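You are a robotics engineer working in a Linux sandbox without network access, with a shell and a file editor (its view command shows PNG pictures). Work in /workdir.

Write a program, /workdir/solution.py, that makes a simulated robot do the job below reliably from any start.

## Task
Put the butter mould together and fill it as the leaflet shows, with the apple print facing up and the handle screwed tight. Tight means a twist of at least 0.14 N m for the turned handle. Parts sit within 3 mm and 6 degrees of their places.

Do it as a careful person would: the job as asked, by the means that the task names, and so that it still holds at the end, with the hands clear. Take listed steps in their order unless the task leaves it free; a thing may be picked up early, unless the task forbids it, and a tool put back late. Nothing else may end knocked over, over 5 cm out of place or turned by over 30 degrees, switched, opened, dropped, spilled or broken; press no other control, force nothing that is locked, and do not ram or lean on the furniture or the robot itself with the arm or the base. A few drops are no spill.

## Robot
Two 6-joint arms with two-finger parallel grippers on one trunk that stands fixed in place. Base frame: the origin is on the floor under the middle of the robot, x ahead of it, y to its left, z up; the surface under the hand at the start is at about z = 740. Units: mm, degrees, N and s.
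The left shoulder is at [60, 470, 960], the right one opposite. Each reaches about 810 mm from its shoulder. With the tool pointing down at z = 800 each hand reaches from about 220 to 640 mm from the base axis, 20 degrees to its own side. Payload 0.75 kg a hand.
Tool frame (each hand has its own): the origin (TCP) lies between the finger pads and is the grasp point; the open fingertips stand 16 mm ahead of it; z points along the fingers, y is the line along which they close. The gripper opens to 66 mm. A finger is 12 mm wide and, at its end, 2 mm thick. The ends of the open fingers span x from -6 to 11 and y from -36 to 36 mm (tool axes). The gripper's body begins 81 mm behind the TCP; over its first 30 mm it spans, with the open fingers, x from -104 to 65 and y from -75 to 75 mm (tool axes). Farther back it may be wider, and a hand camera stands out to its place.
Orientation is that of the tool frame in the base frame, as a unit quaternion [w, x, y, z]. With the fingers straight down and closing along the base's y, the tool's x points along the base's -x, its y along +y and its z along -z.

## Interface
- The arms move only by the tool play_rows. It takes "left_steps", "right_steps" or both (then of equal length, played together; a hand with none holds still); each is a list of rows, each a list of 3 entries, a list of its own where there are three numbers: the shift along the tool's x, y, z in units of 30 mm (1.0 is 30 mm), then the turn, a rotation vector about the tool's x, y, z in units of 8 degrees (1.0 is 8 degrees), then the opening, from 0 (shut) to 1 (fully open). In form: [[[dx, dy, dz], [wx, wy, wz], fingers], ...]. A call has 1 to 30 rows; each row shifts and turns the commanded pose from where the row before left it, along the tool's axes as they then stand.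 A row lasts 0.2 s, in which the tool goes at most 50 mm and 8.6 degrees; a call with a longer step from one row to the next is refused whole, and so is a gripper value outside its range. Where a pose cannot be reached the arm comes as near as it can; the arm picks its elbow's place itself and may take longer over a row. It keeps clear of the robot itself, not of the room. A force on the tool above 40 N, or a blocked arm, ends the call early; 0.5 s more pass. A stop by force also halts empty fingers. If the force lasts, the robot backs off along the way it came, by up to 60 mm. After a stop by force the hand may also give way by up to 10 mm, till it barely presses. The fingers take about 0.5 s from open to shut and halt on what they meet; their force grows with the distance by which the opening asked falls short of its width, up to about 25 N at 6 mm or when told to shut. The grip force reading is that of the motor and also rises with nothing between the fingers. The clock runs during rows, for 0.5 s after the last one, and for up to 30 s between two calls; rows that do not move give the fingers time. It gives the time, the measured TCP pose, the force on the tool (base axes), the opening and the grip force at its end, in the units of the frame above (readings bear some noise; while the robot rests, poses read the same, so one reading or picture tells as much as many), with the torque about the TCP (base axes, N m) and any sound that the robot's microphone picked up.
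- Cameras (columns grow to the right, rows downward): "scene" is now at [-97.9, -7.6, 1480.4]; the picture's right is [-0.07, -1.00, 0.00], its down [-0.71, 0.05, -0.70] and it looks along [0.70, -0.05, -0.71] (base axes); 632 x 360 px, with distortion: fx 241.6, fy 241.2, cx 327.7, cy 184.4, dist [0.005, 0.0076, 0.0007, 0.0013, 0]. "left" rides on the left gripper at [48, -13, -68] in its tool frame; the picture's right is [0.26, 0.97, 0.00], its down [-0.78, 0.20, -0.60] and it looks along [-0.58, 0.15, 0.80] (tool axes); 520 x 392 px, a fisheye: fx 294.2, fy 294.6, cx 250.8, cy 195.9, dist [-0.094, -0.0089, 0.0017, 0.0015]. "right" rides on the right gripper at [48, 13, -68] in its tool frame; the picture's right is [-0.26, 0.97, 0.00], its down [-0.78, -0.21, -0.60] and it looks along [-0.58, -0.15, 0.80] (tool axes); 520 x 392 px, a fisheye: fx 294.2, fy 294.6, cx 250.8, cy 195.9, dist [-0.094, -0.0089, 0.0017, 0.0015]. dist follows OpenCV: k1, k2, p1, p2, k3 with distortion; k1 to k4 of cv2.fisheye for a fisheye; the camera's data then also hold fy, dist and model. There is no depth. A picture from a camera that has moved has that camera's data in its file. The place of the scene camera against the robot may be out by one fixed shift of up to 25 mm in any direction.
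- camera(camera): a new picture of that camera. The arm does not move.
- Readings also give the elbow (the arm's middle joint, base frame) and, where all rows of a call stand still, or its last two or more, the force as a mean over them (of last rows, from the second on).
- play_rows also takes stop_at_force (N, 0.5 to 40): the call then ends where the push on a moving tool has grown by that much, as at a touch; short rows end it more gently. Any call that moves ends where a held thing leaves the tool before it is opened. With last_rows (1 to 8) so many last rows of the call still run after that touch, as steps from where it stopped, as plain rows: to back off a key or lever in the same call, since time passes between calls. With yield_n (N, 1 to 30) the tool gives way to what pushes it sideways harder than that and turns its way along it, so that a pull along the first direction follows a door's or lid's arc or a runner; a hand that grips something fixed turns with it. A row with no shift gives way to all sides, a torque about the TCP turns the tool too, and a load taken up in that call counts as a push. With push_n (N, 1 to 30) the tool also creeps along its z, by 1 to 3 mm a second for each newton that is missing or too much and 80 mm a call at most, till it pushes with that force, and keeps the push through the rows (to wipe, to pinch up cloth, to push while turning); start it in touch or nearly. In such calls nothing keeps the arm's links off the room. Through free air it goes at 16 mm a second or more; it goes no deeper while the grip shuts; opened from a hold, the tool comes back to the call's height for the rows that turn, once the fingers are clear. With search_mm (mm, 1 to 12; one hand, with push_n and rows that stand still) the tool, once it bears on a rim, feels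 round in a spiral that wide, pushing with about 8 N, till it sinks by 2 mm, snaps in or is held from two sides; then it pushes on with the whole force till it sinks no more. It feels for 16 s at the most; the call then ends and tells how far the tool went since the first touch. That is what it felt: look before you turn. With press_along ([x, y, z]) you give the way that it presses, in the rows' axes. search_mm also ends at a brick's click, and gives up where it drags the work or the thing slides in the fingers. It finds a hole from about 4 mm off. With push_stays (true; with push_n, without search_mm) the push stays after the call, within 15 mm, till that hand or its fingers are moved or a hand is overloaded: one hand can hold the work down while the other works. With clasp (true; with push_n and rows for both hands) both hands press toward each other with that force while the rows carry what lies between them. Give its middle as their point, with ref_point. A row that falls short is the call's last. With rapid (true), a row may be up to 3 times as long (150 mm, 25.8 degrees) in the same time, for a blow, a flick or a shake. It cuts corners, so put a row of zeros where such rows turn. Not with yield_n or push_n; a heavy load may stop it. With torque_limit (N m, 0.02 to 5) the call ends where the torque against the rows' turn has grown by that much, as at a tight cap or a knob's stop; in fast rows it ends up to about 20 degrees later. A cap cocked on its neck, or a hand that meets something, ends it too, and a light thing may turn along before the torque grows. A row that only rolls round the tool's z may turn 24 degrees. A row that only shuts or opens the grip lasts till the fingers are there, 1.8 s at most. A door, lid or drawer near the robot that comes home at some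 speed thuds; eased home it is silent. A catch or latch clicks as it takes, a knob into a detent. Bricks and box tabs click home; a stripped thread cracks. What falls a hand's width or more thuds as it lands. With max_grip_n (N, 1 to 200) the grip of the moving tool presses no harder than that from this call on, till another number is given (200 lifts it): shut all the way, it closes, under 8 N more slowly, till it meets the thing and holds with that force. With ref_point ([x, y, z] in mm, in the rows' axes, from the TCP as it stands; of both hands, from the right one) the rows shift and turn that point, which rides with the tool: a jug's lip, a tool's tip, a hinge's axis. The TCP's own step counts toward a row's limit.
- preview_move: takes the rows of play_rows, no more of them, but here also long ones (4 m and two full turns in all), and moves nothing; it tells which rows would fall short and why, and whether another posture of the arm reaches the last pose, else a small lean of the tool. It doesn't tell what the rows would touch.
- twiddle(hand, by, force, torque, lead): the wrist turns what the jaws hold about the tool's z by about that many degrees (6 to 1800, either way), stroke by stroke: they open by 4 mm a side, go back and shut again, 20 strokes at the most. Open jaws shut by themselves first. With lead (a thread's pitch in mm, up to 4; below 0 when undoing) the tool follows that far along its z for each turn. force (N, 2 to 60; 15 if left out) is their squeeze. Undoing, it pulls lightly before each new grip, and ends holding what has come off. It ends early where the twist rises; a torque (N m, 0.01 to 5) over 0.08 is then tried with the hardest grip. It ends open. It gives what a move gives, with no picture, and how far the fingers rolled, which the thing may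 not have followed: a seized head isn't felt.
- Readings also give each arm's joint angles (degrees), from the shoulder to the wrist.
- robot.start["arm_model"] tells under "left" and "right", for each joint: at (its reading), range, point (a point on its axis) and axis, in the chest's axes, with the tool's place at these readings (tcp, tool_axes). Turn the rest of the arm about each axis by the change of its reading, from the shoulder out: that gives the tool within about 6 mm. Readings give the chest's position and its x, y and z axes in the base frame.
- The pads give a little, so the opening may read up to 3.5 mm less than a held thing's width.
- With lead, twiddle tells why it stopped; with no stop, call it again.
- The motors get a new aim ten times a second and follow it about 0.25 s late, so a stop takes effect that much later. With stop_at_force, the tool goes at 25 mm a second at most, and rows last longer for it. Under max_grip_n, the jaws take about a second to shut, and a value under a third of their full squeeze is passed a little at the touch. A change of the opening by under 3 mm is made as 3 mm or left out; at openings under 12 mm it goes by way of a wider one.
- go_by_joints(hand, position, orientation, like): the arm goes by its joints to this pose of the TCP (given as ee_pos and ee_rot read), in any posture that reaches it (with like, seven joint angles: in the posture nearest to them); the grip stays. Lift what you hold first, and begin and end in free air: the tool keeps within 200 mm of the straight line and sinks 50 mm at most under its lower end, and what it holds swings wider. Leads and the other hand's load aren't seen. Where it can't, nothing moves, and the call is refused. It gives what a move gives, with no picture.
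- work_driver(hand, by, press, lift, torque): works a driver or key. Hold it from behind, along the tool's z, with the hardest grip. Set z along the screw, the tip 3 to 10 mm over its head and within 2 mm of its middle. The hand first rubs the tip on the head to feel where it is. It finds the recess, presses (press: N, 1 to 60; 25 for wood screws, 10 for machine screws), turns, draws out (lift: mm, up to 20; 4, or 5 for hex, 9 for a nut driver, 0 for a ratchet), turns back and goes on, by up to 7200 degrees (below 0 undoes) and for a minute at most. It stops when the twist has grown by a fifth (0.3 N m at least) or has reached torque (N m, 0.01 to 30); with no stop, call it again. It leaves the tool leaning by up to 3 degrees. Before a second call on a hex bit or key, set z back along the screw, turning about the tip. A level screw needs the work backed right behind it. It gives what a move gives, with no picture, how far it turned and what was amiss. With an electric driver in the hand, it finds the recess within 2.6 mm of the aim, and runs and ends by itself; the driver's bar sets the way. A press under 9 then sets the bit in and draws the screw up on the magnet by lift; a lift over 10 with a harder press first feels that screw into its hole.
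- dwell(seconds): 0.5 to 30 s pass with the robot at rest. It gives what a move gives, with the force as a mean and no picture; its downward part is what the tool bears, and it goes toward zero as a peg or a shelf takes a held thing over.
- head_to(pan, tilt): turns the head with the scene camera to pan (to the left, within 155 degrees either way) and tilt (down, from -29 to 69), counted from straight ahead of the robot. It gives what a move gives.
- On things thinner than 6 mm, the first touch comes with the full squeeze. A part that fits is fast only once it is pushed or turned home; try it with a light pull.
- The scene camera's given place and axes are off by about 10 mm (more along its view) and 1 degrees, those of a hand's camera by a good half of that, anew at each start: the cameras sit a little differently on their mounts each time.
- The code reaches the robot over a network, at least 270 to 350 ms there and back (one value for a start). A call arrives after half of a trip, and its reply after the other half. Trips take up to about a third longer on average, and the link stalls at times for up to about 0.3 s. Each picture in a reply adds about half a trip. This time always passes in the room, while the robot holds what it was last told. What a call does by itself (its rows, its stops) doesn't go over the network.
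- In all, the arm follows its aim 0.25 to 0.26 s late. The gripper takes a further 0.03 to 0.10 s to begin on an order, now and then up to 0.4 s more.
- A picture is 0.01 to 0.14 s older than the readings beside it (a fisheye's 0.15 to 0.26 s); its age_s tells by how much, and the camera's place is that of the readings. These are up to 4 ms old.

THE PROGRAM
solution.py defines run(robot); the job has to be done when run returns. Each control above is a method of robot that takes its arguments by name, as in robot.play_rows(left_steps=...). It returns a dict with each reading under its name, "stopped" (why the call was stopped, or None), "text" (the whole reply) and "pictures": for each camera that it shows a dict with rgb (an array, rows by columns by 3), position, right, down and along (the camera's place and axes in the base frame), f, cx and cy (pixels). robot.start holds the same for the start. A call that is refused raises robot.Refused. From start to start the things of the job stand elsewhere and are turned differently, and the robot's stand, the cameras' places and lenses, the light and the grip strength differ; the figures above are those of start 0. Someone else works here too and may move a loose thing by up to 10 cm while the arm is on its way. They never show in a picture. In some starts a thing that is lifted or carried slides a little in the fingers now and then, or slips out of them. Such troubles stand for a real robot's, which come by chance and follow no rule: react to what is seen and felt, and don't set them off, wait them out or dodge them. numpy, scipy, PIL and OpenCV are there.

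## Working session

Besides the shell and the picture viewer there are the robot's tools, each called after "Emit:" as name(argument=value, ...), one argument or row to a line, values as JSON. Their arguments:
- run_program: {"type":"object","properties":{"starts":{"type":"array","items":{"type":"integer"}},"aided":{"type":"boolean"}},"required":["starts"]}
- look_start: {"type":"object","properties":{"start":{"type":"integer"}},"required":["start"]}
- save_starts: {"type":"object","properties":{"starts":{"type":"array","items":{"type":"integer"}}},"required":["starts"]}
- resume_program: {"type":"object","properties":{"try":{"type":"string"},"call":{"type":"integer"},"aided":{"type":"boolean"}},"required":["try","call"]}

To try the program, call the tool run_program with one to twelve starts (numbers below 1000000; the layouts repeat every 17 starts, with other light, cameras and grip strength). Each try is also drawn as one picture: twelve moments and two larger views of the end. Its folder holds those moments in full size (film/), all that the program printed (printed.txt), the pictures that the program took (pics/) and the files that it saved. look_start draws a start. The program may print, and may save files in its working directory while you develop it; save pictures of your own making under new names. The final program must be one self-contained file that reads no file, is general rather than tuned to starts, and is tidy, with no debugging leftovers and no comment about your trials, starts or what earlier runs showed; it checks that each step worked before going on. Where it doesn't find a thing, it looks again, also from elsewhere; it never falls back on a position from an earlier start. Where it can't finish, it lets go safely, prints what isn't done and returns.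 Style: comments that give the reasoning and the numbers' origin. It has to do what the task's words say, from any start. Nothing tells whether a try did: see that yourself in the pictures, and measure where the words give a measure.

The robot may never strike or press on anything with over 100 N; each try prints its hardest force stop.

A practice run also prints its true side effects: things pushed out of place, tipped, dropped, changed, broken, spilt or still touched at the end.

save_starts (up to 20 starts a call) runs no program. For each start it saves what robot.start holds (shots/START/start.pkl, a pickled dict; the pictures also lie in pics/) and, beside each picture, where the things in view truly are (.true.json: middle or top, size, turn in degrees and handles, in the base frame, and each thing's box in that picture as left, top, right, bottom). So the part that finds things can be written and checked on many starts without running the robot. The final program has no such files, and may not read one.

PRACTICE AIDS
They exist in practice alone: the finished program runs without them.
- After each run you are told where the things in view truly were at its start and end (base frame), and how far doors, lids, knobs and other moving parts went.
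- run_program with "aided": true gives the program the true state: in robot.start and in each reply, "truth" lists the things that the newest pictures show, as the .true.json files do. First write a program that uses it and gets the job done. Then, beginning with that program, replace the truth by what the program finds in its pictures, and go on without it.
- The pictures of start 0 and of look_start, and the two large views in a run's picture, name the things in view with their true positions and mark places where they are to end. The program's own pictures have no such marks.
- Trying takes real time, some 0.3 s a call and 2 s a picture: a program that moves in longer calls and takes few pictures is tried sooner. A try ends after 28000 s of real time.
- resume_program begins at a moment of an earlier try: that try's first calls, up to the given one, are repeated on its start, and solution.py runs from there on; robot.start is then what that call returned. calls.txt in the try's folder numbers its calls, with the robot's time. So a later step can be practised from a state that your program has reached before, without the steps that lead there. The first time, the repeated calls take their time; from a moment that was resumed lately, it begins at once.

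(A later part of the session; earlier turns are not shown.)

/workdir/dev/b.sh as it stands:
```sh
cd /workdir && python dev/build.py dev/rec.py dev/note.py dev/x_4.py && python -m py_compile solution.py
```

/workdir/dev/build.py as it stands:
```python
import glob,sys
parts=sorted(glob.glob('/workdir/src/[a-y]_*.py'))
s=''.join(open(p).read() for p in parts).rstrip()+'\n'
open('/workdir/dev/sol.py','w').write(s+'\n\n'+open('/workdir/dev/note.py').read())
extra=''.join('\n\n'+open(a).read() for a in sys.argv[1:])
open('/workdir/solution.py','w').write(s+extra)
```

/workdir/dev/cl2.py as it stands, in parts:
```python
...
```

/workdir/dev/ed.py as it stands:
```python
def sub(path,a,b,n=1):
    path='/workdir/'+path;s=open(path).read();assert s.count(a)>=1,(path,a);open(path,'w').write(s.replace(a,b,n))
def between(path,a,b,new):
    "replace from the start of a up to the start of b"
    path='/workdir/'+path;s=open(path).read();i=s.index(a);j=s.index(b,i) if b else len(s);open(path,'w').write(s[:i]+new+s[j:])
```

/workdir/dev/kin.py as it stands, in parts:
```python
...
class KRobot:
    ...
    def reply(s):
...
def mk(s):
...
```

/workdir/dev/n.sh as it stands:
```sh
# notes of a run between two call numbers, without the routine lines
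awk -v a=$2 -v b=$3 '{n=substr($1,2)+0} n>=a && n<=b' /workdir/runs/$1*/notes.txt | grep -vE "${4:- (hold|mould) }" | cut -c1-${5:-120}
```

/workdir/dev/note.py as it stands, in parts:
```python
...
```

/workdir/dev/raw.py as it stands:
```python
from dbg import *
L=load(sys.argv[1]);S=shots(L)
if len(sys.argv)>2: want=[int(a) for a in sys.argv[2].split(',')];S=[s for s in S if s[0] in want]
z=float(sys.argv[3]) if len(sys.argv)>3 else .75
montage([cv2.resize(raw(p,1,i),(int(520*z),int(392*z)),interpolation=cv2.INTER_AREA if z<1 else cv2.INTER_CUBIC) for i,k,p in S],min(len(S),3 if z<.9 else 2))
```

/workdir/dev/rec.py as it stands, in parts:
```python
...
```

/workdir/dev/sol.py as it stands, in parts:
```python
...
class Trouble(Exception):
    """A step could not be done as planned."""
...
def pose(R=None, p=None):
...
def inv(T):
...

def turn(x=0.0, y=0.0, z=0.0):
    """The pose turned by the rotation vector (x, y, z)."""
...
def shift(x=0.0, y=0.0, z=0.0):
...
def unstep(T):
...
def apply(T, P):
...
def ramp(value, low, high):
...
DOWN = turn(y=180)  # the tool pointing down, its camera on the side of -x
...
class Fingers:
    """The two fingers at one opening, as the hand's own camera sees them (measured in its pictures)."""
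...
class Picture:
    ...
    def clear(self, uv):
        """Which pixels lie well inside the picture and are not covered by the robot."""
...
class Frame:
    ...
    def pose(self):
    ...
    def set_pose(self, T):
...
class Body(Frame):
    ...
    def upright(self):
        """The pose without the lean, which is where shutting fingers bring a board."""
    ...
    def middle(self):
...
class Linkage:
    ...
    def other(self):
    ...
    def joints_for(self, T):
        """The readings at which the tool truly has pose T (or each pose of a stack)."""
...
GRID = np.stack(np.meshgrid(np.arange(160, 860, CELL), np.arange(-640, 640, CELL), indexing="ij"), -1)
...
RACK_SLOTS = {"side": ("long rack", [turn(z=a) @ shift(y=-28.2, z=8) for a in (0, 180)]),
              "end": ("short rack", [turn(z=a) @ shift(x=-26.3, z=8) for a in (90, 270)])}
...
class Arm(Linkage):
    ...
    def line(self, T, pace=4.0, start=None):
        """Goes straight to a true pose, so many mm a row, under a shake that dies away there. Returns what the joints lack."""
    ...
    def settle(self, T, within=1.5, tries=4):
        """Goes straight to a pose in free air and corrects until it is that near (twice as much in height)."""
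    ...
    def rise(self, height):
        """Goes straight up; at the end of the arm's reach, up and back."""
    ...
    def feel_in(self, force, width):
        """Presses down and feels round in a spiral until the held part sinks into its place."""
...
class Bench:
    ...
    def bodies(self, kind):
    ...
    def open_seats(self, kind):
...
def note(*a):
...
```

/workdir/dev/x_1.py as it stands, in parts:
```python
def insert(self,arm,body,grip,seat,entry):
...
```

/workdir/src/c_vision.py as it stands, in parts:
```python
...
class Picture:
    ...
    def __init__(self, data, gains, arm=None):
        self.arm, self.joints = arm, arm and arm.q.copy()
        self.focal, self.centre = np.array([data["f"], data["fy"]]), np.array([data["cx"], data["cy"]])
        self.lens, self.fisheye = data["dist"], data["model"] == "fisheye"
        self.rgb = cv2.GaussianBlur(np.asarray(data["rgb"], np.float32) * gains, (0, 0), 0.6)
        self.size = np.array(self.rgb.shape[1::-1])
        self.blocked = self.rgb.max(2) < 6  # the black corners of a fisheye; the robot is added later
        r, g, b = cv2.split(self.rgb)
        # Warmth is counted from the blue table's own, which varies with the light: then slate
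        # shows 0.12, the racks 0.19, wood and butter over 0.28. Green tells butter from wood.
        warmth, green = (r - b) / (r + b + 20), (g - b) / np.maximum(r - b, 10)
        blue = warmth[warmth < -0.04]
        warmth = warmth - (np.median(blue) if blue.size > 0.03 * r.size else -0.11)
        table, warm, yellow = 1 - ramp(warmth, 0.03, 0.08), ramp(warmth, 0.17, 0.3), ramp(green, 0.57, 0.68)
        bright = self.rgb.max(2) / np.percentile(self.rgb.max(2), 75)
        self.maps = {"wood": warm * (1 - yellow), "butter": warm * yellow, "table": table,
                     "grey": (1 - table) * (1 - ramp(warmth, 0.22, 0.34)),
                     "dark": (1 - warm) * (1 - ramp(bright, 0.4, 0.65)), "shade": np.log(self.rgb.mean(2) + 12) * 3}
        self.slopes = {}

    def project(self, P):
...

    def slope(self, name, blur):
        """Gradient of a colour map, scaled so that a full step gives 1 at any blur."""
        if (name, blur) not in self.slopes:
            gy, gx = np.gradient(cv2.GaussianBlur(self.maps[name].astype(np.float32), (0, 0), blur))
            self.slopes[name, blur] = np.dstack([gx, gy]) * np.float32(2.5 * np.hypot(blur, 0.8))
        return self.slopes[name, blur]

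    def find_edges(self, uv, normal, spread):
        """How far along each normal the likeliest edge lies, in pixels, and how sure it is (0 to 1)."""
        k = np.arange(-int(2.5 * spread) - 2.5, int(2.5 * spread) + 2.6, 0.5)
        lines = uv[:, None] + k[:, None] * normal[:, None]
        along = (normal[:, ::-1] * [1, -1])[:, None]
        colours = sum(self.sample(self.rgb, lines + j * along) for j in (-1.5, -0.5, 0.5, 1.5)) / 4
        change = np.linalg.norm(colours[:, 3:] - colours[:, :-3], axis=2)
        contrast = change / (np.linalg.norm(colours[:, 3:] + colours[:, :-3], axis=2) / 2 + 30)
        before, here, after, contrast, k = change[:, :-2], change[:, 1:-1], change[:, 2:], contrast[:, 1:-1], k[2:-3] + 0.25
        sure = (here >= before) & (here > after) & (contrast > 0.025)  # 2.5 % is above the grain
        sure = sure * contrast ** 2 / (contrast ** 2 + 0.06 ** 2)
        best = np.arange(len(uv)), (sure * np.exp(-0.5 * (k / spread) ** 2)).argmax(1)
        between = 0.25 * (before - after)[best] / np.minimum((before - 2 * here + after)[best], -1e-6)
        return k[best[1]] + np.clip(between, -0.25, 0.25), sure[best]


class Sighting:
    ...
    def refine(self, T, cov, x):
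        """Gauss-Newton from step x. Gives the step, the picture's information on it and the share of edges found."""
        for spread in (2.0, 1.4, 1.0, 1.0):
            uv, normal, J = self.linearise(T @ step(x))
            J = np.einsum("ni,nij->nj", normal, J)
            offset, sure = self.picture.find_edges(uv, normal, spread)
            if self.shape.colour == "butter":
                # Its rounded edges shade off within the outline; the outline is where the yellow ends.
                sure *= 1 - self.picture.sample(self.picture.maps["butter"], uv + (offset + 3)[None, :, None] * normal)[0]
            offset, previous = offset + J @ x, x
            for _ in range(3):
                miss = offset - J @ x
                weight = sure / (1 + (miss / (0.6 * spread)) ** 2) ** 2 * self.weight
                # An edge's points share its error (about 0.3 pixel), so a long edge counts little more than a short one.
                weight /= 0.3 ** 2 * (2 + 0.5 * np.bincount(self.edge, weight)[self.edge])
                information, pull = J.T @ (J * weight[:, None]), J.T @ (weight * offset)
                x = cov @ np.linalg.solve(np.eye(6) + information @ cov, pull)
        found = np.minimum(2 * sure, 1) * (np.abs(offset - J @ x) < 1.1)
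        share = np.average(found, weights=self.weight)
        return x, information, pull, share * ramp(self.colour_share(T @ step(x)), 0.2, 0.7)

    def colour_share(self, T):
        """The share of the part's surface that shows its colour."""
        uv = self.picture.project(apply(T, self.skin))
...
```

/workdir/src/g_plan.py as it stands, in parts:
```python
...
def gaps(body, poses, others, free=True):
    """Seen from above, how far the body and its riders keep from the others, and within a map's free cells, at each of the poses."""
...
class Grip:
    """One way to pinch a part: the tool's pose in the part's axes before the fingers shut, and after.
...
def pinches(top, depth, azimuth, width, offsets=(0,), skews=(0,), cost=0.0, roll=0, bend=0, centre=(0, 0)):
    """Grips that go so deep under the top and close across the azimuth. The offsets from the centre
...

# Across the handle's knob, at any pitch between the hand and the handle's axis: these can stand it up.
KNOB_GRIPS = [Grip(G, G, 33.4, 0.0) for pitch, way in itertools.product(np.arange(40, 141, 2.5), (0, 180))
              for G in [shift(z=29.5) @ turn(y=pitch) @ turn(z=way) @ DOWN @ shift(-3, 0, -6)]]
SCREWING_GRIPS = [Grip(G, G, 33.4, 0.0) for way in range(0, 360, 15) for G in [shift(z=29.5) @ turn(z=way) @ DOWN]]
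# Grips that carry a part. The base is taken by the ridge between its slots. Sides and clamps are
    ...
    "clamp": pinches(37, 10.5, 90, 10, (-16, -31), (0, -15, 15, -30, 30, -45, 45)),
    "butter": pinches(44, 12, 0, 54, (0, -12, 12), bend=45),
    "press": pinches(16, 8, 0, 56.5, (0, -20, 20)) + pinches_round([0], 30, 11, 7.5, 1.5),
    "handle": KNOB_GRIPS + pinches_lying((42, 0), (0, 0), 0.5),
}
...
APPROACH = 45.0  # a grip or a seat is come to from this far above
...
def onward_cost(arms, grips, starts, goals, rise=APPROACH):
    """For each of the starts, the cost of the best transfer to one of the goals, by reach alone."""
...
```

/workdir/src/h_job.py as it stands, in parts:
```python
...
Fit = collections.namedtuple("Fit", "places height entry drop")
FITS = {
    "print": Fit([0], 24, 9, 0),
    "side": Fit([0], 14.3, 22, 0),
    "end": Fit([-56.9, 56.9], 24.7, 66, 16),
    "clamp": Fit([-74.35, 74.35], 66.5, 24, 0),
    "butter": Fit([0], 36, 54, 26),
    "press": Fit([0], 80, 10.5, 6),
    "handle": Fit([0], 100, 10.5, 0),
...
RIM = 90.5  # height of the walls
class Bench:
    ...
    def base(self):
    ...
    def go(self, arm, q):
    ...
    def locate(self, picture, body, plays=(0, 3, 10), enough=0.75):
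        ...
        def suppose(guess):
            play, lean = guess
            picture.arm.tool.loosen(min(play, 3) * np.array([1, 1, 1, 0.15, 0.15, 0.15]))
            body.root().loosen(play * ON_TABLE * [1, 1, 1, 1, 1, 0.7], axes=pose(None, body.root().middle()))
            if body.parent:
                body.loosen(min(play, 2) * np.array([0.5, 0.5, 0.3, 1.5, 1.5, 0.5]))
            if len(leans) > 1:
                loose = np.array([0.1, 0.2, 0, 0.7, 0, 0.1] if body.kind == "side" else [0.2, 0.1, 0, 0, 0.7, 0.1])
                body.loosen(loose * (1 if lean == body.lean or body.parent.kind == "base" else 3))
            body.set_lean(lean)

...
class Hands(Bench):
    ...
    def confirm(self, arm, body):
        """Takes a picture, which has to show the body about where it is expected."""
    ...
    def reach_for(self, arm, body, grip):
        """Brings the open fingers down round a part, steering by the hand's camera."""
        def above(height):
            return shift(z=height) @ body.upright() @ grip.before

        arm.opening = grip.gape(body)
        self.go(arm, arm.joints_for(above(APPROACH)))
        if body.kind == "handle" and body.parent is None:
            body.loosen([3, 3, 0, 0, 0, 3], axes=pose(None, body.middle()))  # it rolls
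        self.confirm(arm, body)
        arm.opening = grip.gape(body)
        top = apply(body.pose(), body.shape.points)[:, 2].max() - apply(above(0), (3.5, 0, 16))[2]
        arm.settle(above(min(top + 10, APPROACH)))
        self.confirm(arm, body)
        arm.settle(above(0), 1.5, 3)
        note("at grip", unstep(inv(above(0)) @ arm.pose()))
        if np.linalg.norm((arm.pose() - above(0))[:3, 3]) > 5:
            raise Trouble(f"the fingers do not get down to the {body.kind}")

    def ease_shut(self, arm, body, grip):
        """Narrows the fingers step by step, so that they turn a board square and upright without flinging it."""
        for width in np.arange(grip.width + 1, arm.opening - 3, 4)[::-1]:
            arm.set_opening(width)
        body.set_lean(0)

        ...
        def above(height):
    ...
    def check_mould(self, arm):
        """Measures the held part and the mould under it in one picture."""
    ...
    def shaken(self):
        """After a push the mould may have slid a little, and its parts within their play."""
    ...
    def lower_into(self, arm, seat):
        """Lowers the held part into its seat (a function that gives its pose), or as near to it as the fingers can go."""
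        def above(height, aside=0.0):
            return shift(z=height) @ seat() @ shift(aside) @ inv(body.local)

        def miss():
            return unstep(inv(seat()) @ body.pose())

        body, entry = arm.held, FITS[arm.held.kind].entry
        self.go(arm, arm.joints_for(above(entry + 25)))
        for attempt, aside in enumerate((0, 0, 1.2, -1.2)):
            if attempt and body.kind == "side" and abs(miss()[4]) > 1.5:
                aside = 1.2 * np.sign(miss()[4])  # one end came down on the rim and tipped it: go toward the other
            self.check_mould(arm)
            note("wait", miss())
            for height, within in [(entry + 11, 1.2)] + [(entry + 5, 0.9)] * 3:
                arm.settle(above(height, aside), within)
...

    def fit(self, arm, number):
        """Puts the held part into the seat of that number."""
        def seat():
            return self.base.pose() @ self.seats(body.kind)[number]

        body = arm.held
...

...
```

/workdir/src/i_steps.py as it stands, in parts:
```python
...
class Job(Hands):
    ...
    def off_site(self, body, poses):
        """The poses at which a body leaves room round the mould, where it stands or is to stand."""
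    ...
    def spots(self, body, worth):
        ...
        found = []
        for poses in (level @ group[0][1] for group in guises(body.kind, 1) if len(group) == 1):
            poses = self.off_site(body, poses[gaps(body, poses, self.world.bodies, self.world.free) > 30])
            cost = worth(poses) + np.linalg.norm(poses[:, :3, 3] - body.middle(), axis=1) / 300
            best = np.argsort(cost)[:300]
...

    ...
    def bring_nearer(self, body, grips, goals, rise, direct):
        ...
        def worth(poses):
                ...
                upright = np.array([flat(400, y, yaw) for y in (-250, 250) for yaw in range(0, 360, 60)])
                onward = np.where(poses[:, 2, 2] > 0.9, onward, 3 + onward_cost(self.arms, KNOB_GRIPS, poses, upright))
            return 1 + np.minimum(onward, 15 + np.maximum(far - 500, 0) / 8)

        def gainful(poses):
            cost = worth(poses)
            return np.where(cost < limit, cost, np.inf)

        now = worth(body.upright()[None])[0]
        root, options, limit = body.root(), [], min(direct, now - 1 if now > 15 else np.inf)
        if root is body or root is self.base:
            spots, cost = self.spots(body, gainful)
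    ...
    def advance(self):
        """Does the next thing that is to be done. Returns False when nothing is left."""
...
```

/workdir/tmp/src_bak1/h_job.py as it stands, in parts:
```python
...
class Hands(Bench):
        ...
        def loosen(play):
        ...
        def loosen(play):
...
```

```bash
cd /workdir; python - <<'E'
import sys;sys.path.insert(0,'dev')
from ed import *
# memory
sub('src/c_vision.py','''(1 - ramp(bright, 0.4, 0.65)), "shade": np.log(self.rgb.mean(2) + 12) * 3}
        self.slopes = {}
''','''(1 - ramp(bright, 0.4, 0.65)), "shade": np.log(self.rgb.mean(2) + 12) * 3}
''')
between('src/c_vision.py','    def slope(self','    def find_edges','''    @functools.lru_cache(maxsize=40)
    def slope(self, name, blur):
        """Gradient of a colour map, scaled so that a full step gives 1 at any blur."""
        gy, gx = np.gradient(cv2.GaussianBlur(self.maps[name].astype(np.float32), (0, 0), blur))
        return np.dstack([gx, gy]) * np.float32(2.5 * np.hypot(blur, 0.8))

''')
# deeper holds
sub('src/g_plan.py','pinches(44, 12, 0, 54,','pinches(44, 18, 0, 54,')
sub('src/g_plan.py','pinches(16, 8, 0, 56.5,','pinches(16, 11.5, 0, 56.5,')
sub('src/h_job.py','"butter": Fit([0], 36, 54, 26)','"butter": Fit([0], 36, 54, 30)')
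sub('src/h_job.py','"press": Fit([0], 80, 10.5, 6)','"press": Fit([0], 80, 10.5, 8)')
# handle tips
sub('src/h_job.py','''            if len(leans) > 1:
''','''            elif body.kind == "handle":  # lying, it can tip by 11 degrees from its knob onto its foot
                body.loosen([0, 0, 0, 0, min(2 * play, 7), 0], axes=body.pose() @ shift(-16.7, 0, 22.4))
            if len(leans) > 1:
''')
between('src/h_job.py','''        arm.settle(above(min(top + 10, APPROACH)))''','    def ease_shut','''        for _ in range(3):
            arm.settle(above(min(top + 9, APPROACH)))
            self.confirm(arm, body)
            arm.line(above(0), 3)
            # Higher than this, a finger may have landed on the part, and correcting would only press on it.
            if miss()[2] < 5 and np.linalg.norm(miss() * [1, 1, 0.5]) > 1.5:
                arm.settle(above(0), 1.5, 3)
            note("at grip", unstep(inv(above(0)) @ arm.pose()))
            if miss()[2] < 3.5 and np.linalg.norm(miss()) < 6:
                return
        raise Trouble(f"the fingers do not get down to the {body.kind}")

''')
sub('src/h_job.py','''            return shift(z=height) @ body.upright() @ grip.before

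''','''            return shift(z=height) @ body.upright() @ grip.before

        def miss():
            return (arm.pose() - above(0))[:3, 3]

''')
between('src/h_job.py','''        body, entry = arm.held, FITS[arm.held.kind].entry''','    def fit(self','''        body, entry, aside = arm.held, FITS[arm.held.kind].entry, 0.0
        self.go(arm, arm.joints_for(above(entry + 25)))
        for next_aside in (0, 1.2, -1.2, 0):
            self.check_mould(arm)
            note("wait", miss())
            for height, within in [(entry + 11, 1.2)] + [(entry + 5, 0.9)] * 3:
                arm.settle(above(height, aside), within)
                self.check_mould(arm)
                note("hover", miss())
                if within < 1 and (np.abs(miss() - [aside, 0, height, 0, 0, 0]) < [1.5, 1.5, 3.5, 3, 2, 2]).all():
                    break
            tips = apply(inv(self.base.pose()) @ above(0), np.array(Fingers(arm.width).corners)[:, 0])[..., 2].min()
            drop = max(RIM + 2.5 - tips, 0) if body.kind in ("butter", "press") else FITS[body.kind].drop
            # An end that just misses the grooves spreads the sides; swayed along them, it lets them fall back onto it.
            sways = [0, 1.3, -1.3] if body.kind == "end" else []
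            # The shake leaves the hand within 3 mm of its command; more than that, and the part bears on a rim.
            while height > drop and miss()[2] < height + 4.5:
                height = max(height - (9 if sways or height > entry else 12), drop - 1)
                arm.line(above(height, sways.pop(0) if sways else aside * (height > entry - 10 or body.kind == "side")), 2)
                note("down", height, miss(), np.array(arm.reply[arm.side + "_force"]))
            if miss()[2] > 4.5 and body.kind in ("print", "side"):
                arm.feel_in(8, 4)  # only the base is firm enough to be felt over
            self.shaken()
            self.check_mould(arm)
            note("end", miss())
            # The walls leave the butter 3 mm of play each way, so they do not centre it.
            for _ in range(4 * (body.kind == "butter")):
                if miss()[2] < entry - 3 and np.linalg.norm(miss()[:2]) > 0.9:
                    arm.settle(above(drop), 0.9, 3)
                    self.check_mould(arm)
                    note("centred", miss())
            if miss()[2] < drop + 3.8 and (np.abs(miss()[:2]) < 5).all():
                return
            note("AGAIN", body.kind, miss())
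            # A side that has tipped came down with one end on the slot's rim: it has to go toward the other.
            aside = aside + 1.8 * np.sign(miss()[4]) if body.kind == "side" and abs(miss()[4]) > 1.5 else next_aside
            arm.rise(max(entry + 15 - miss()[2], 10))
        raise Trouble(f"the {body.kind} does not go in")

''')
E
sh dev/n.sh 034_start34 235 312 " (mould|confirm|wait) " | cut -c1-100 | awk '!/hold/||prev~/down|feel|anchor/{print}{prev=$0}' | head -75
```

```text
[236] hover [-2.5 0.8 32.0 0.1 0.3 0.0]
[239] hover [-0.9 -0.3 26.3 -0.1 0.1 -0.2]
[240] down 18 [0.6 -0.6 20.3 -0.3 -0.4 0.0] [1.4 -2.9 -1.3]
[241] down 6 [0.6 0.1 7.4 -0.1 -0.1 0.2] [-2.4 5.5 -1.0]
[242] down -1 [0.2 -0.7 3.6 -0.1 -0.1 -0.2] [-6.2 10.7 -0.1]
[243] hold 0.82 [-2.5 -0.0 -0.0 0.2 8.4 0.2]
[243] end [1.7 -0.1 4.7 0.1 -2.7 -0.2]
[243] AGAIN side [1.7 -0.1 4.7 0.1 -2.7 -0.2]
[248] hover [-0.9 -1.0 33.4 -0.2 -0.7 -0.2]
[252] hover [-0.6 0.3 26.9 0.0 -0.1 -0.1]
[253] down 18 [-0.2 -0.3 20.4 -0.2 -0.2 0.2] [0.2 -0.1 -1.0]
[254] down 6 [-1.1 -0.3 5.7 0.0 0.3 0.1] [-1.5 3.8 -1.5]
[255] down -1 [-0.2 -0.6 4.0 -0.1 -0.0 0.1] [-0.3 1.1 1.4]
[256] hold 0.77 [-3.4 -0.1 0.4 0.0 12.2 0.2]
[256] end [2.7 0.0 5.3 0.0 -3.1 0.1]
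[256] AGAIN side [2.7 0.0 5.3 0.0 -3.1 0.1]
[257] TROUBLE the side does not go in
[263] set down [1.1 -1.5 0.9 -0.1 -0.3 -0.1]
[272] plan side 0.0 left [-20.5 0.0 64.0 0.0 180.0 0.0] 0
[278] at grip [-1.1 0.2 -0.9 0.0 -0.2 0.1]
[279] gripped 11.2 33.0
[287] hover [0.2 -0.2 32.5 0.1 -0.1 0.1]
[289] hover [-0.9 -0.4 27.0 -0.0 0.2 -0.2]
[290] down 18 [-0.4 0.2 18.3 0.1 -0.0 -0.1] [-5.5 9.0 -2.5]
[291] down 6 [1.8 -0.0 8.2 -0.0 -0.3 -0.1] [-1.1 3.6 -1.2]
[292] down -1 [0.6 -0.4 4.4 -0.1 -0.2 -0.1] [-7.8 15.8 -0.1]
[293] hold 0.75 [-1.4 -0.1 0.0 0.4 3.4 0.1]
[293] end [3.3 -0.1 5.5 0.5 -3.2 0.0]
[293] AGAIN side [3.3 -0.1 5.5 0.5 -3.2 0.0]
[298] hover [-0.2 -0.7 33.3 -0.3 -0.4 -0.0]
[302] hover [-1.3 0.1 25.3 -0.0 0.0 -0.0]
[303] down 18 [-0.7 -0.2 19.0 0.0 -0.1 -0.0] [-0.4 1.5 -2.2]
[304] down 6 [0.8 -0.5 9.0 0.0 -0.1 -0.0] [-3.0 7.0 -1.2]
[305] down -1 [0.3 -0.6 4.0 -0.1 -0.0 0.0] [-5.5 12.2 0.0]
[306] hold 0.8 [-2.1 -0.1 0.5 0.4 6.3 0.1]
[306] end [2.6 -0.1 5.3 0.3 -3.1 0.0]
[306] AGAIN side [2.6 -0.1 5.3 0.3 -3.1 0.0]
```

```bash
cd /workdir; python - <<'E'
import sys;sys.path.insert(0,'dev')
from ed import *
sub('src/i_steps.py','3 + onward_cost(self.arms, KNOB_GRIPS, poses, upright)','3 + onward_cost(self.arms, RAISING_GRIPS, poses, upright)')
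between('src/i_steps.py','        def gainful(poses):','        if root is body or root is self.base:','''        def gainful(poses):
            # A move that gains nothing in reach is a last resort, for a part that is hemmed in or in the way.
            cost = worth(poses)
            return cost + np.where(cost < min(direct, now - 0.7), 0, 3 if direct == np.inf and now < 15 else np.inf)

        root, options, now = body.root(), [], worth(body.upright()[None])[0]
''')
sub('src/i_steps.py','''            poses = self.off_site(body, poses[gaps(body, poses, self.world.bodies, self.world.free) > 30])
''','''            elsewhere = np.linalg.norm(poses[:, :3] - body.pose()[:3], axis=1) @ [40, 40, 40, 1] > 35
            poses = self.off_site(body, poses[elsewhere & (gaps(body, poses, self.world.bodies, self.world.free) > 30)])
''')
between('src/g_plan.py',"# Across the handle's knob",'SCREWING_GRIPS =','''def knob_grips(pitches):
    """Grips across the handle's knob, at these angles between the hand and the handle's axis."""
    poses = [shift(z=29.5) @ turn(y=pitch) @ turn(z=way) @ DOWN @ shift(-3, 0, -6) for pitch in pitches for way in (0, 180)]
    return [Grip(G, G, 33.4, 0.0) for G in poses]


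RAISING_GRIPS = knob_grips([45, 47.5, 50, 52.5])  # these clear the table whether the handle lies or stands
''')
sub('src/g_plan.py','"handle": KNOB_GRIPS +','"handle": knob_grips(np.arange(40, 141, 2.5)) +')
E
sh dev/b.sh; cat > dev/fz.py <<'E'
"planner fuzz: a part is moved by up to 10 cm just before it is due"
from kin import *
log=[]
def note(*a):
    if a[0]=='nearer' and a[3]<1.3*a[2]: log.append(f'{a[1]}:{a[4][0]}{a[3]:.0f}')
sol.note=note
for seed in range(int(sys.argv[1]),int(sys.argv[2])):
    rng=np.random.default_rng(seed);J=mk(seed%17);W=J.world;t0=time.time();log.clear();done=set()
    def nudge(b):
        for _ in range(50):
            a=rng.uniform(0,360);T=shift(*b.middle())@turn(z=a)@shift(rng.uniform(30,100))@turn(z=rng.uniform(-30,30)-a)@shift(*-b.middle())@b.pose()
            if gaps(b,T[None],[o for o in W.bodies if {o.kind,b.kind}!={'butter','slate'}],W.free&(GRID[...,0]<680))[0]>6: b.set_pose(T);log.append(f'<{b.kind}>');return
    try:
        for n in range(30):
            due=[k for k in FITS if J.open_seats(k)]
            k='base' if n==0 else due[0] if due else None
            if k and k not in done and k not in RACK_SLOTS:
                done.add(k)
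                if rng.random()<(.9 if k=='handle' else .5): nudge([b for b in J.bodies(k) if b.parent is None][-1])
            if not J.advance(): break
        res='done' if n<29 else 'LOOP'
    except Trouble as e: res='TROUBLE '+str(e)
    print(seed,res,n,round(time.time()-t0),'s',' '.join(log),flush=True)
E
cd dev; (OMP_NUM_THREADS=1 timeout 560 python fz.py 0 30 > ../tmp/fz1.txt 2>&1 &  OMP_NUM_THREADS=1 timeout 560 python fz.py 30 60 > ../tmp/fz2.txt 2>&1; wait); cat ../tmp/fz1.txt ../tmp/fz2.txt | cut -c1-170
```

```text
0 done 17 6 s butter:c4 <print> base:s4 side:s2 <handle> handle:c5 handle:c1
1 done 22 17 s end:s5 <clamp> <press> <handle> handle:s9 handle:s9 handle:s9 handle:s9 handle:s9 handle:s9 handle:s9 handle:c8 handle:c2
2 done 14 5 s <base> print:c5 <butter> <handle> handle:c1
3 done 14 5 s <base> <print> <butter> <handle> handle:c5 handle:c1
4 done 14 6 s <butter> <handle> handle:c5 handle:c1
5 done 13 6 s <butter> <handle> handle:c1
6 done 15 6 s <print> side:s2 <butter> <press> <handle> handle:s6 handle:c1
7 done 14 6 s end:s2 <butter> <handle> handle:c1
8 done 14 5 s <base> butter:c5 <print> <butter> <handle> handle:c1
9 done 15 7 s <print> end:s2 <handle> handle:c4 handle:c2
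10 done 16 6 s print:c5 <print> end:s4 <clamp> <handle> handle:c4 handle:c3
11 done 13 5 s <base> <print> <clamp> handle:c2
12 done 15 6 s <base> butter:c5 <print> end:s4 <clamp> <butter> <handle> handle:c1
13 done 16 7 s print:c4 butter:c5 end:s1 <butter> <press> <handle> handle:c2
14 done 13 4 s <print> <handle> handle:c1
15 done 14 7 s butter:c5 <clamp> <press> <handle> handle:c1
16 done 14 6 s <print> print:s5 <handle> handle:c1
17 done 17 7 s butter:c4 <print> base:s4 side:s2 <clamp> <butter> <handle> handle:c5 handle:c1
18 done 15 6 s <base> end:s5 <handle> handle:s6 handle:c2
19 done 15 8 s <base> print:c5 <clamp> <press> <handle> handle:s6 handle:c1
20 done 15 6 s <base> print:s5 <butter> <press> <handle> handle:c6 handle:c1
21 done 14 5 s <butter> <press> handle:c7 handle:c1
22 done 14 7 s <base> <print> <clamp> <handle> handle:s6 handle:c1
23 done 15 6 s side:s2 <clamp> <butter> <press> <handle> handle:s6 handle:c1
24 done 14 5 s <base> <print> end:s2 <handle> handle:c1
25 done 15 6 s <base> butter:c5 base:s3 <butter> <handle> handle:c1
26 done 15 5 s <base> end:s2 <press> <handle> handle:c4 handle:c2
27 done 16 6 s print:c5 <print> end:s4 <butter> <press> <handle> handle:c4 handle:c3
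28 done 14 6 s <butter> <handle> handle:c4 handle:c2
29 done 15 6 s <base> butter:c5 <print> end:s4 <handle> handle:c1
30 done 16 7 s <base> print:c4 butter:c5 end:s1 <butter> <press> <handle> handle:c2
31 done 13 4 s <print> <clamp> <butter> <press> <handle> handle:c1
32 done 15 7 s <base> butter:c5 <clamp> <butter> <handle> handle:s6 handle:c1
33 done 13 4 s <base> <print> <clamp> <handle> handle:c1
34 done 17 6 s <base> butter:c4 base:s4 side:s2 <clamp> <press> <handle> handle:c4 handle:c1
35 done 16 8 s <base> <print> end:s5 <clamp> <press> <handle> handle:s9 handle:c7 handle:c2
36 done 14 6 s <base> print:c5 <clamp> <butter> <press> <handle> handle:c2
37 done 15 6 s print:s5 <clamp> <press> <handle> handle:c6 handle:c2
38 done 13 4 s <base> <print> <clamp> <press> <handle> handle:c2
39 done 13 6 s <clamp> <butter> handle:c1
40 done 15 6 s side:s2 <butter> <press> <handle> handle:s6 handle:c1
41 done 14 5 s end:s2 <clamp> <handle> handle:c1
42 done 16 7 s butter:c5 <print> base:s3 <clamp> <handle> handle:s6 handle:c1
43 done 15 6 s <print> end:s2 handle:c4 handle:c1
44 done 16 6 s <base> print:c5 <print> end:s4 <butter> <press> <handle> handle:c4 handle:c3
45 done 14 6 s <handle> handle:c4 handle:c2
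46 done 16 7 s butter:c5 <print> end:s4 <clamp> <handle> handle:s6 handle:c1
47 done 16 7 s print:c4 butter:c5 end:s1 <clamp> <butter> <handle> handle:c2
48 done 13 4 s <base> <handle> handle:c1
49 done 14 6 s <base> butter:c5 <clamp> <butter> handle:c2
50 done 14 5 s print:s6 <press> <handle> handle:c1
51 done 17 9 s butter:c4 <print> base:s4 side:s2 <clamp> <butter> <handle> handle:s6 handle:c2
52 done 14 6 s end:s5 <handle> handle:c3
53 done 14 6 s <base> print:c5 <clamp> <butter> <handle> handle:c1
54 done 15 6 s <base> print:s5 <butter> <press> handle:c5 handle:c2
55 done 14 6 s <clamp> <handle> handle:s7 handle:c1
56 done 13 6 s <clamp> <butter> <press> <handle> handle:c1
57 done 15 6 s <print> side:s2 <clamp> <handle> handle:s6 handle:c1
58 done 14 5 s <base> <print> end:s2 <butter> <handle> handle:c1
59 done 15 6 s butter:c5 base:s3 <clamp> <butter> <press> <handle> handle:c2
```

```bash
cd /workdir; sh dev/b.sh; grep -c "" solution.py
```

```text
2124
```

Emit:
run_program(
  starts=[37,39,41,42,43,44,45,46],
)

```text
start 37: the program ran to its end; ended at 1794 s after 538 calls; force stops 0; side effects: none; picture: runs/036_start37/film.png
truly, at the start (base frame, mm): mould base middle [370.0, 253.0, 756.0], turned 21.0 degrees; apple print board middle [551.0, 85.0, 746.0], turned 37.0 degrees; grooved side middle [554.0, 326.0, 786.0], turned -89.0 degrees; end board middle [535.0, -19.0, 781.0], turned -11.0 degrees; mould clamp middle [526.0, -262.0, 759.0], turned 173.0 degrees; grooved side middle [610.0, 327.0, 786.0], turned 91.0 degrees; end board middle [586.0, -29.0, 781.0], turned -11.0 degrees; mould clamp middle [605.0, -275.0, 759.0], turned -13.0 degrees; butter block middle [455.0, -332.0, 762.0], turned 89.0 degrees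; pressing board middle [483.0, 482.0, 755.0], turned 104.0 degrees; turned handle middle [608.0, -121.0, 757.0], turned 170.0 degrees; butter slate middle [445.0, -170.0, 743.0], turned -90.0 degrees; short rack middle [560.0, -24.0, 750.0], turned -101.0 degrees; long rack middle [582.0, 327.0, 750.0], turned -89.0 degrees
truly, at the end (base frame, mm): mould base middle [279.0, -46.0, 756.0], turned 90.0 degrees; grooved side middle [243.0, -46.0, 792.0], turned -90.0 degrees; end board middle [279.0, -103.0, 797.0], turned -90.0 degrees; mould clamp middle [279.0, -120.0, 824.0], turned 90.0 degrees; grooved side middle [315.0, -46.0, 792.0], turned 90.0 degrees; end board middle [279.0, 11.0, 797.0], turned -91.0 degrees; mould clamp middle [279.0, 28.0, 824.0], turned -90.0 degrees; pressing board middle [279.0, -46.0, 835.0], turned -92.0 degrees; turned handle middle [279.0, -46.0, 857.0], turned -78.0 degrees
[149] AGAIN side [-3.1 -0.7 5.1 0.2 3.1 -0.0]
[198] AGAIN side [1.8 0.7 5.4 -0.4 -2.8 -0.2]
The mould is put together and filled, and its handle is tight.

start 39: the program ran to its end; ended at 1746 s after 546 calls; force stops 0; side effects: none; picture: runs/036_start39/film.png
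truly, at the start (base frame, mm): mould base middle [434.0, 87.0, 756.0], turned 129.0 degrees; apple print board middle [656.0, 431.0, 746.0], turned 88.0 degrees; grooved side middle [533.0, 359.0, 786.0], turned -95.0 degrees; end board middle [541.0, -102.0, 781.0], turned -7.0 degrees; mould clamp middle [725.0, -333.0, 759.0], turned -173.0 degrees; grooved side middle [589.0, 354.0, 786.0], turned 85.0 degrees; end board middle [592.0, -108.0, 781.0], turned -7.0 degrees; mould clamp middle [586.0, -230.0, 759.0], turned 153.0 degrees; butter block middle [440.0, -175.0, 769.0], turned -142.0 degrees; pressing board middle [305.0, 395.0, 755.0], turned -15.0 degrees; turned handle middle [457.0, -315.0, 757.0], turned 68.0 degrees; butter slate middle [452.0, -131.0, 743.0], turned -79.0 degrees; short rack middle [566.0, -105.0, 750.0], turned -97.0 degrees
truly, at the end (base frame, mm): mould base middle [317.0, 0.0, 756.0], turned 179.0 degrees; grooved side middle [316.0, -36.0, 792.0], turned -2.0 degrees; end board middle [261.0, 2.0, 797.0], turned -2.0 degrees; mould clamp middle [391.0, -2.0, 824.0], turned -2.0 degrees; grooved side middle [319.0, 36.0, 792.0], turned 178.0 degrees; end board middle [374.0, -1.0, 797.0], turned -2.0 degrees; mould clamp middle [243.0, 2.0, 824.0], turned 178.0 degrees; pressing board middle [317.0, 0.0, 835.0], turned 176.0 degrees; turned handle middle [317.0, 0.0, 857.0], turned 1.0 degrees; long rack middle [559.0, 356.0, 750.0], turned -95.0 degrees
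[180] TROUBLE the fingers do not get down to the end
[234] TROUBLE the fingers do not get down to the end
[292] TROUBLE the fingers do not get down to the clamp
The mould is put together and filled, and its handle is tight.

start 41: the program ran to its end; ended at 2239 s after 684 calls; force stops 0; side effects: none; picture: runs/036_start41/film.png
truly, at the start (base frame, mm): mould base middle [457.0, 144.0, 756.0], turned -99.0 degrees; apple print board middle [321.0, 310.0, 746.0], turned -87.0 degrees; grooved side middle [573.0, 309.0, 786.0], turned -90.0 degrees; end board middle [563.0, -101.0, 781.0], turned 7.0 degrees; mould clamp middle [603.0, 51.0, 759.0], turned -168.0 degrees; grooved side middle [629.0, 308.0, 786.0], turned 90.0 degrees; end board middle [614.0, -95.0, 781.0], turned 7.0 degrees; mould clamp middle [711.0, -225.0, 759.0], turned -119.0 degrees; butter block middle [433.0, -209.0, 762.0], turned -80.0 degrees; pressing board middle [728.0, 398.0, 755.0], turned 18.0 degrees; turned handle middle [449.0, -316.0, 757.0], turned 92.0 degrees; butter slate middle [445.0, -70.0, 743.0], turned -90.0 degrees; short rack middle [588.0, -98.0, 750.0], turned -83.0 degrees
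truly, at the end (base frame, mm): mould base middle [308.0, -49.0, 756.0], turned -106.0 degrees; grooved side middle [273.0, -38.0, 792.0], turned -106.0 degrees; end board middle [291.0, -103.0, 797.0], turned -107.0 degrees; mould clamp middle [287.0, -120.0, 824.0], turned -106.0 degrees; grooved side middle [342.0, -59.0, 792.0], turned 74.0 degrees; end board middle [324.0, 6.0, 797.0], turned -107.0 degrees; mould clamp middle [328.0, 23.0, 824.0], turned -106.0 degrees; pressing board middle [307.0, -49.0, 835.0], turned -108.0 degrees; turned handle middle [307.0, -49.0, 857.0], turned -104.0 degrees
[133] AGAIN side [-8.0 -1.1 5.8 -0.7 3.3 0.6]
[184] AGAIN side [1.1 0.7 5.2 -0.5 -2.6 -0.1]
[241] AGAIN end [2.7 -2.2 65.6 -1.5 -0.6 0.3]
[250] AGAIN end [2.5 -1.9 66.0 -0.9 -0.1 -0.1]
[372] AGAIN clamp [0.2 -1.5 24.8 -0.2 0.0 0.2]
[390] AGAIN clamp [-0.1 -1.1 4.4 -0.3 0.1 -0.0]
[405] AGAIN clamp [-0.3 0.5 4.0 -0.2 0.1 0.0]
[418] AGAIN clamp [-0.3 -0.0 4.3 -0.2 0.2 0.2]
[419] TROUBLE the clamp does not go in
[464] AGAIN clamp [-0.9 -1.4 6.1 -0.3 0.5 -0.1]
[472] AGAIN clamp [-0.3 -1.2 25.5 -0.2 0.2 0.1]
[537] TROUBLE the fingers do not get down to the press
The mould is put together and filled, and its handle is tight.

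start 42: the program ran to its end; ended at 1671 s after 524 calls; force stops 0; side effects: none; picture: runs/036_start42/film.png
truly, at the start (base frame, mm): mould base middle [530.0, 20.0, 756.0], turned 6.0 degrees; apple print board middle [522.0, 208.0, 746.0], turned -15.0 degrees; grooved side middle [582.0, 352.0, 786.0], turned -86.0 degrees; end board middle [545.0, -143.0, 781.0], turned -26.0 degrees; mould clamp middle [655.0, -282.0, 759.0], turned 58.0 degrees; grooved side middle [638.0, 356.0, 786.0], turned 94.0 degrees; end board middle [592.0, -166.0, 781.0], turned -26.0 degrees; mould clamp middle [438.0, -339.0, 759.0], turned 124.0 degrees; butter block middle [308.0, 39.0, 762.0], turned 122.0 degrees; pressing board middle [272.0, 292.0, 755.0], turned -131.0 degrees; turned handle middle [475.0, -415.0, 757.0], turned 61.0 degrees; butter slate middle [445.0, -170.0, 743.0], turned -90.0 degrees; short rack middle [568.0, -154.0, 750.0], turned -116.0 degrees
truly, at the end (base frame, mm): mould base middle [326.0, 3.0, 756.0], turned 1.0 degrees; apple print board middle [326.0, 2.0, 770.0], turned 0.0 degrees; grooved side middle [326.0, -33.0, 792.0], turned 0.0 degrees; end board middle [269.0, 2.0, 797.0], turned -179.0 degrees; mould clamp middle [400.0, 3.0, 824.0], turned -180.0 degrees; grooved side middle [326.0, 38.0, 792.0], turned -180.0 degrees; end board middle [383.0, 3.0, 797.0], turned 1.0 degrees; mould clamp middle [252.0, 2.0, 824.0], turned -180.0 degrees; butter block middle [326.0, 1.0, 798.0], turned -179.0 degrees; pressing board middle [325.0, 2.0, 835.0], turned -2.0 degrees; turned handle middle [325.0, 2.0, 857.0], turned 8.0 degrees
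[262] TROUBLE the clamp is not where it was
[271] LOST clamp
[446] AGAIN handle [-0.3 -0.2 10.9 0.3 0.8 -0.0]
The mould is put together and filled, and its handle is tight.

start 43: the program ran to its end; ended at 1954 s after 601 calls; force stops 0; side effects: none; picture: runs/036_start43/film.png
truly, at the start (base frame, mm): mould base middle [552.0, 60.0, 756.0], turned -87.0 degrees; apple print board middle [287.0, 219.0, 746.0], turned -94.0 degrees; grooved side middle [502.0, 346.0, 786.0], turned -123.0 degrees; end board middle [610.0, -139.0, 781.0], turned -11.0 degrees; mould clamp middle [395.0, -377.0, 759.0], turned -128.0 degrees; grooved side middle [549.0, 315.0, 786.0], turned 57.0 degrees; end board middle [661.0, -148.0, 781.0], turned -11.0 degrees; mould clamp middle [742.0, -282.0, 759.0], turned -42.0 degrees; butter block middle [409.0, 129.0, 762.0], turned -58.0 degrees; pressing board middle [287.0, 436.0, 755.0], turned 30.0 degrees; turned handle middle [548.0, -133.0, 757.0], turned -123.0 degrees; long rack middle [525.0, 330.0, 750.0], turned -123.0 degrees; butter slate middle [445.0, -170.0, 743.0], turned -90.0 degrees
truly, at the end (base frame, mm): mould base middle [302.0, -36.0, 756.0], turned -74.0 degrees; grooved side middle [336.0, -27.0, 792.0], turned 106.0 degrees; end board middle [317.0, -92.0, 797.0], turned -74.0 degrees; mould clamp middle [321.0, -109.0, 824.0], turned -74.0 degrees; grooved side middle [267.0, -47.0, 792.0], turned -74.0 degrees; end board middle [286.0, 18.0, 797.0], turned -74.0 degrees; mould clamp middle [281.0, 34.0, 824.0], turned -74.0 degrees; butter block middle [302.0, -35.0, 798.0], turned -74.0 degrees; pressing board middle [301.0, -38.0, 835.0], turned 104.0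 degrees; turned handle middle [301.0, -38.0, 857.0], turned 100.0 degrees
[222] TROUBLE the fingers do not get down to the end
[230] LOST end
[324] TROUBLE the fingers do not get down to the clamp
[417] AGAIN butter [-1.3 -0.5 55.0 -0.1 0.3 0.1]
The mould is put together and filled, and its handle is tight.

start 44: the program ran to its end; ended at 641 s after 222 calls; force stops 1, the hardest at 40 N; side effects: none; picture: runs/036_start44/film.png
truly, at the start (base frame, mm): mould base middle [541.0, 56.0, 756.0], turned 86.0 degrees; apple print board middle [365.0, 60.0, 746.0], turned -70.0 degrees; grooved side middle [524.0, 318.0, 786.0], turned -89.0 degrees; end board middle [622.0, -138.0, 781.0], turned -3.0 degrees; mould clamp middle [447.0, -394.0, 759.0], turned -60.0 degrees; grooved side middle [580.0, 318.0, 786.0], turned 91.0 degrees; end board middle [674.0, -140.0, 781.0], turned -3.0 degrees; mould clamp middle [421.0, -290.0, 759.0], turned -122.0 degrees; butter block middle [410.0, -121.0, 768.0], turned 158.0 degrees; pressing board middle [385.0, 284.0, 755.0], turned 67.0 degrees; turned handle middle [545.0, -294.0, 757.0], turned -112.0 degrees; butter slate middle [450.0, -150.0, 743.0], turned -110.0 degrees
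truly, at the end (base frame, mm): mould base middle [328.0, 11.0, 756.0], turned -165.0 degrees; apple print board middle [428.0, 139.0, 759.0], turned -123.0 degrees; grooved side middle [524.0, 318.0, 786.0], turned -89.0 degrees; end board middle [622.0, -138.0, 781.0], turned -3.0 degrees; mould clamp middle [447.0, -394.0, 759.0], turned -60.0 degrees; grooved side middle [580.0, 318.0, 786.0], turned 91.0 degrees; end board middle [674.0, -140.0, 781.0], turned -3.0 degrees; mould clamp middle [421.0, -290.0, 759.0], turned -122.0 degrees; butter block middle [410.0, -121.0, 768.0], turned 158.0 degrees; pressing board middle [385.0, 284.0, 755.0], turned 67.0 degrees; turned handle middle [545.0, -294.0, 757.0], turned -112.0 degrees
[89] FORCE stopped in row 7 ( left [-30.8 56.6 52.8 -31.7 61.7 77.2]
[118] TROUBLE stopped in row 30 (left hand): the held thing left the tool; the commanded pose is now the measured one
[220] TROUBLE not to be found: print
Stopped: not to be found: print. Not done: the print is not in place; the side is not in place; the end is not in place; the clamp is not in place; the butter is not in place; the press is not in place; the handle is not in place; the handle is not tight.

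start 45: the program ran to its end; ended at 1556 s after 484 calls; force stops 0; side effects: none; picture: runs/036_start45/film.png
truly, at the start (base frame, mm): mould base middle [449.0, 53.0, 756.0], turned -178.0 degrees; apple print board middle [451.0, 317.0, 746.0], turned 7.0 degrees; grooved side middle [564.0, 354.0, 786.0], turned -105.0 degrees; end board middle [567.0, -200.0, 781.0], turned 3.0 degrees; mould clamp middle [663.0, -327.0, 759.0], turned 95.0 degrees; grooved side middle [618.0, 340.0, 786.0], turned 75.0 degrees; end board middle [619.0, -197.0, 781.0], turned 3.0 degrees; mould clamp middle [566.0, -398.0, 759.0], turned -49.0 degrees; butter block middle [318.0, -191.0, 762.0], turned -145.0 degrees; pressing board middle [461.0, 495.0, 755.0], turned 108.0 degrees; turned handle middle [449.0, -62.0, 757.0], turned 72.0 degrees; butter slate middle [445.0, -170.0, 743.0], turned -90.0 degrees; short rack middle [593.0, -198.0, 750.0], turned -87.0 degrees
truly, at the end (base frame, mm): mould base middle [305.0, 8.0, 756.0], turned 104.0 degrees; grooved side middle [270.0, -1.0, 792.0], turned -76.0 degrees; end board middle [319.0, -48.0, 797.0], turned -77.0 degrees; mould clamp middle [323.0, -64.0, 824.0], turned 104.0 degrees; grooved side middle [340.0, 16.0, 792.0], turned 104.0 degrees; end board middle [291.0, 63.0, 797.0], turned -77.0 degrees; mould clamp middle [287.0, 80.0, 824.0], turned -76.0 degrees; pressing board middle [305.0, 9.0, 835.0], turned -78.0 degrees; turned handle middle [305.0, 9.0, 857.0], turned -71.0 degrees
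[132] AGAIN side [-1.7 -0.6 5.3 0.1 2.7 0.2]
[294] AGAIN clamp [0.2 -0.2 24.6 -0.2 -0.3 0.1]
The mould is put together and filled, and its handle is tight.

start 46: the program ran to its end; ended at 1589 s after 511 calls; force stops 0; side effects: none; picture: runs/036_start46/film.png
truly, at the start (base frame, mm): mould base middle [487.0, 41.0, 756.0], turned -92.0 degrees; apple print board middle [339.0, 181.0, 746.0], turned 78.0 degrees; grooved side middle [570.0, 269.0, 786.0], turned -57.0 degrees; end board middle [630.0, -121.0, 781.0], turned -12.0 degrees; mould clamp middle [386.0, -363.0, 759.0], turned 138.0 degrees; grooved side middle [617.0, 299.0, 786.0], turned 123.0 degrees; end board middle [681.0, -132.0, 781.0], turned -12.0 degrees; mould clamp middle [633.0, 48.0, 759.0], turned -72.0 degrees; butter block middle [311.0, 13.0, 762.0], turned -157.0 degrees; pressing board middle [423.0, 414.0, 755.0], turned 84.0 degrees; turned handle middle [576.0, -290.0, 757.0], turned 105.0 degrees; butter slate middle [445.0, -170.0, 743.0], turned -90.0 degrees
truly, at the end (base frame, mm): mould base middle [323.0, 5.0, 756.0], turned 0.0 degrees; grooved side middle [323.0, -30.0, 792.0], turned -1.0 degrees; end board middle [267.0, 6.0, 797.0], turned 0.0 degrees; mould clamp middle [250.0, 7.0, 824.0], turned 179.0 degrees; grooved side middle [324.0, 42.0, 792.0], turned 179.0 degrees; end board middle [381.0, 5.0, 797.0], turned 0.0 degrees; mould clamp middle [398.0, 5.0, 824.0], turned 179.0 degrees; pressing board middle [323.0, 6.0, 835.0], turned 177.0 degrees; turned handle middle [323.0, 6.0, 857.0], turned 5.0 degrees
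The mould is put together and filled, and its handle is tight.
```

```bash
cd /workdir; sh dev/n.sh 036_start44 100 130 "find" | cut -c1-110; cd dev; python cl2.py 036_start44 left 112 121; python raw.py 036_start44 113,117,122,124,126 0.85
```

```text
[102] set down [-0.8 0.8 2.4 0.1 0.3 0.0]
[105] confirm base 0.79 [-0.1 -0.1 1.7 0.3 -0.3 0.1]
[105] plan print 0.01 left [-3.5 0.0 18.5 -180.0 0.0 0.0] 0
[107] confirm print 0.68 [-2.9 -28.6 0.6 -0.3 0.2 0.5]
[110] confirm print 0.79 [-3.0 -27.7 0.0 0.1 0.0 0.4]
[111] at grip [-3.8 -8.6 -10.4 0.6 -1.3 -0.6]
[113] confirm print 0.91 [-3.8 -1.8 0.2 0.1 0.2 -0.1]
[114] at grip [-0.0 -0.2 -0.6 0.2 -0.1 -0.2]
[115] gripped 55.8 26.9
[117] hold 0.95 [-0.7 -0.2 -5.0 -0.3 0.5 -0.1]
[118] TROUBLE stopped in row 30 (left hand): the held thing left the tool; the commanded pose is now the measu
036_start44
112 play 17 [420.3 462.3 775.4] F [ 5.7 -0.5 -2.7] w 66.0 [ 24 119  38]  
113 pic
114 play 19 [424.5 464.3 758.9] F [-2.7  0.2  1.2] w 66.0 [ 27 118  35]  
115 play 3 [424.6 464.4 758.9] F [-1.1 -0.2  0.2] w 55.8 [ 27 118  35]  
116 play 21 [423.6 465.  787.2] F [ 6.8 -0.8 -3.6] w 55.8 [ 22 118  40]  
117 pic
118 play 30 [411.9 113.4 875.3] F [-2.5  2.5 -1.5] w 0.0 [34 76 70] stopped in row 30 (left hand): 
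119 play 3 [411.9 113.4 875.3] F [ 2.5 -1.9  0.7] w 11.0 [34 76 70]  
120 play 25 [416.8 120.  928. ] F [-1.3  1.5 -1.4] w 11.0 [31 71 78]  
121 play 16 [413.1 114.3 922.8] F [-5.   6.2 -2.4] w 11.0 [31 71 77]  
```

View /workdir/tmp/a.png

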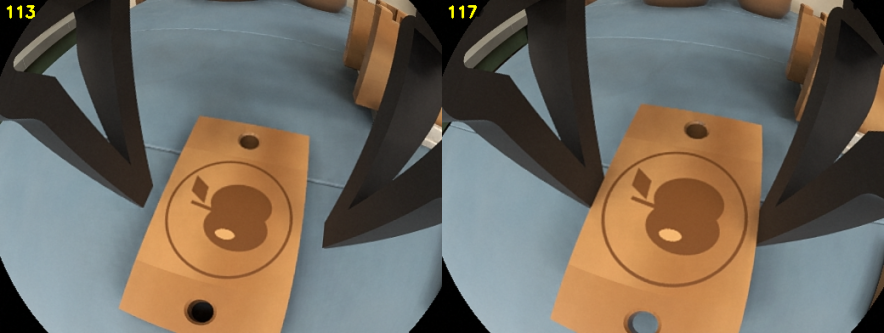

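```bash
cd /workdir; sh dev/n.sh 036_start44 118 222 "xxx" | cut -c1-110 | head -20; cd dev; python raw.py 036_start44 107,110,123,125,127,132 0.85
```

```text
[118] TROUBLE stopped in row 30 (left hand): the held thing left the tool; the commanded pose is now the measu
[127] find ['print'] None None
[127] find in print base 0.11
[158] find ['print'] None None
[158] find in print base 0.22
[189] find ['print'] None None
[189] find in print base 0.17
[220] find ['print'] None None
[220] find in print base 0.0
[220] TROUBLE not to be found: print
```

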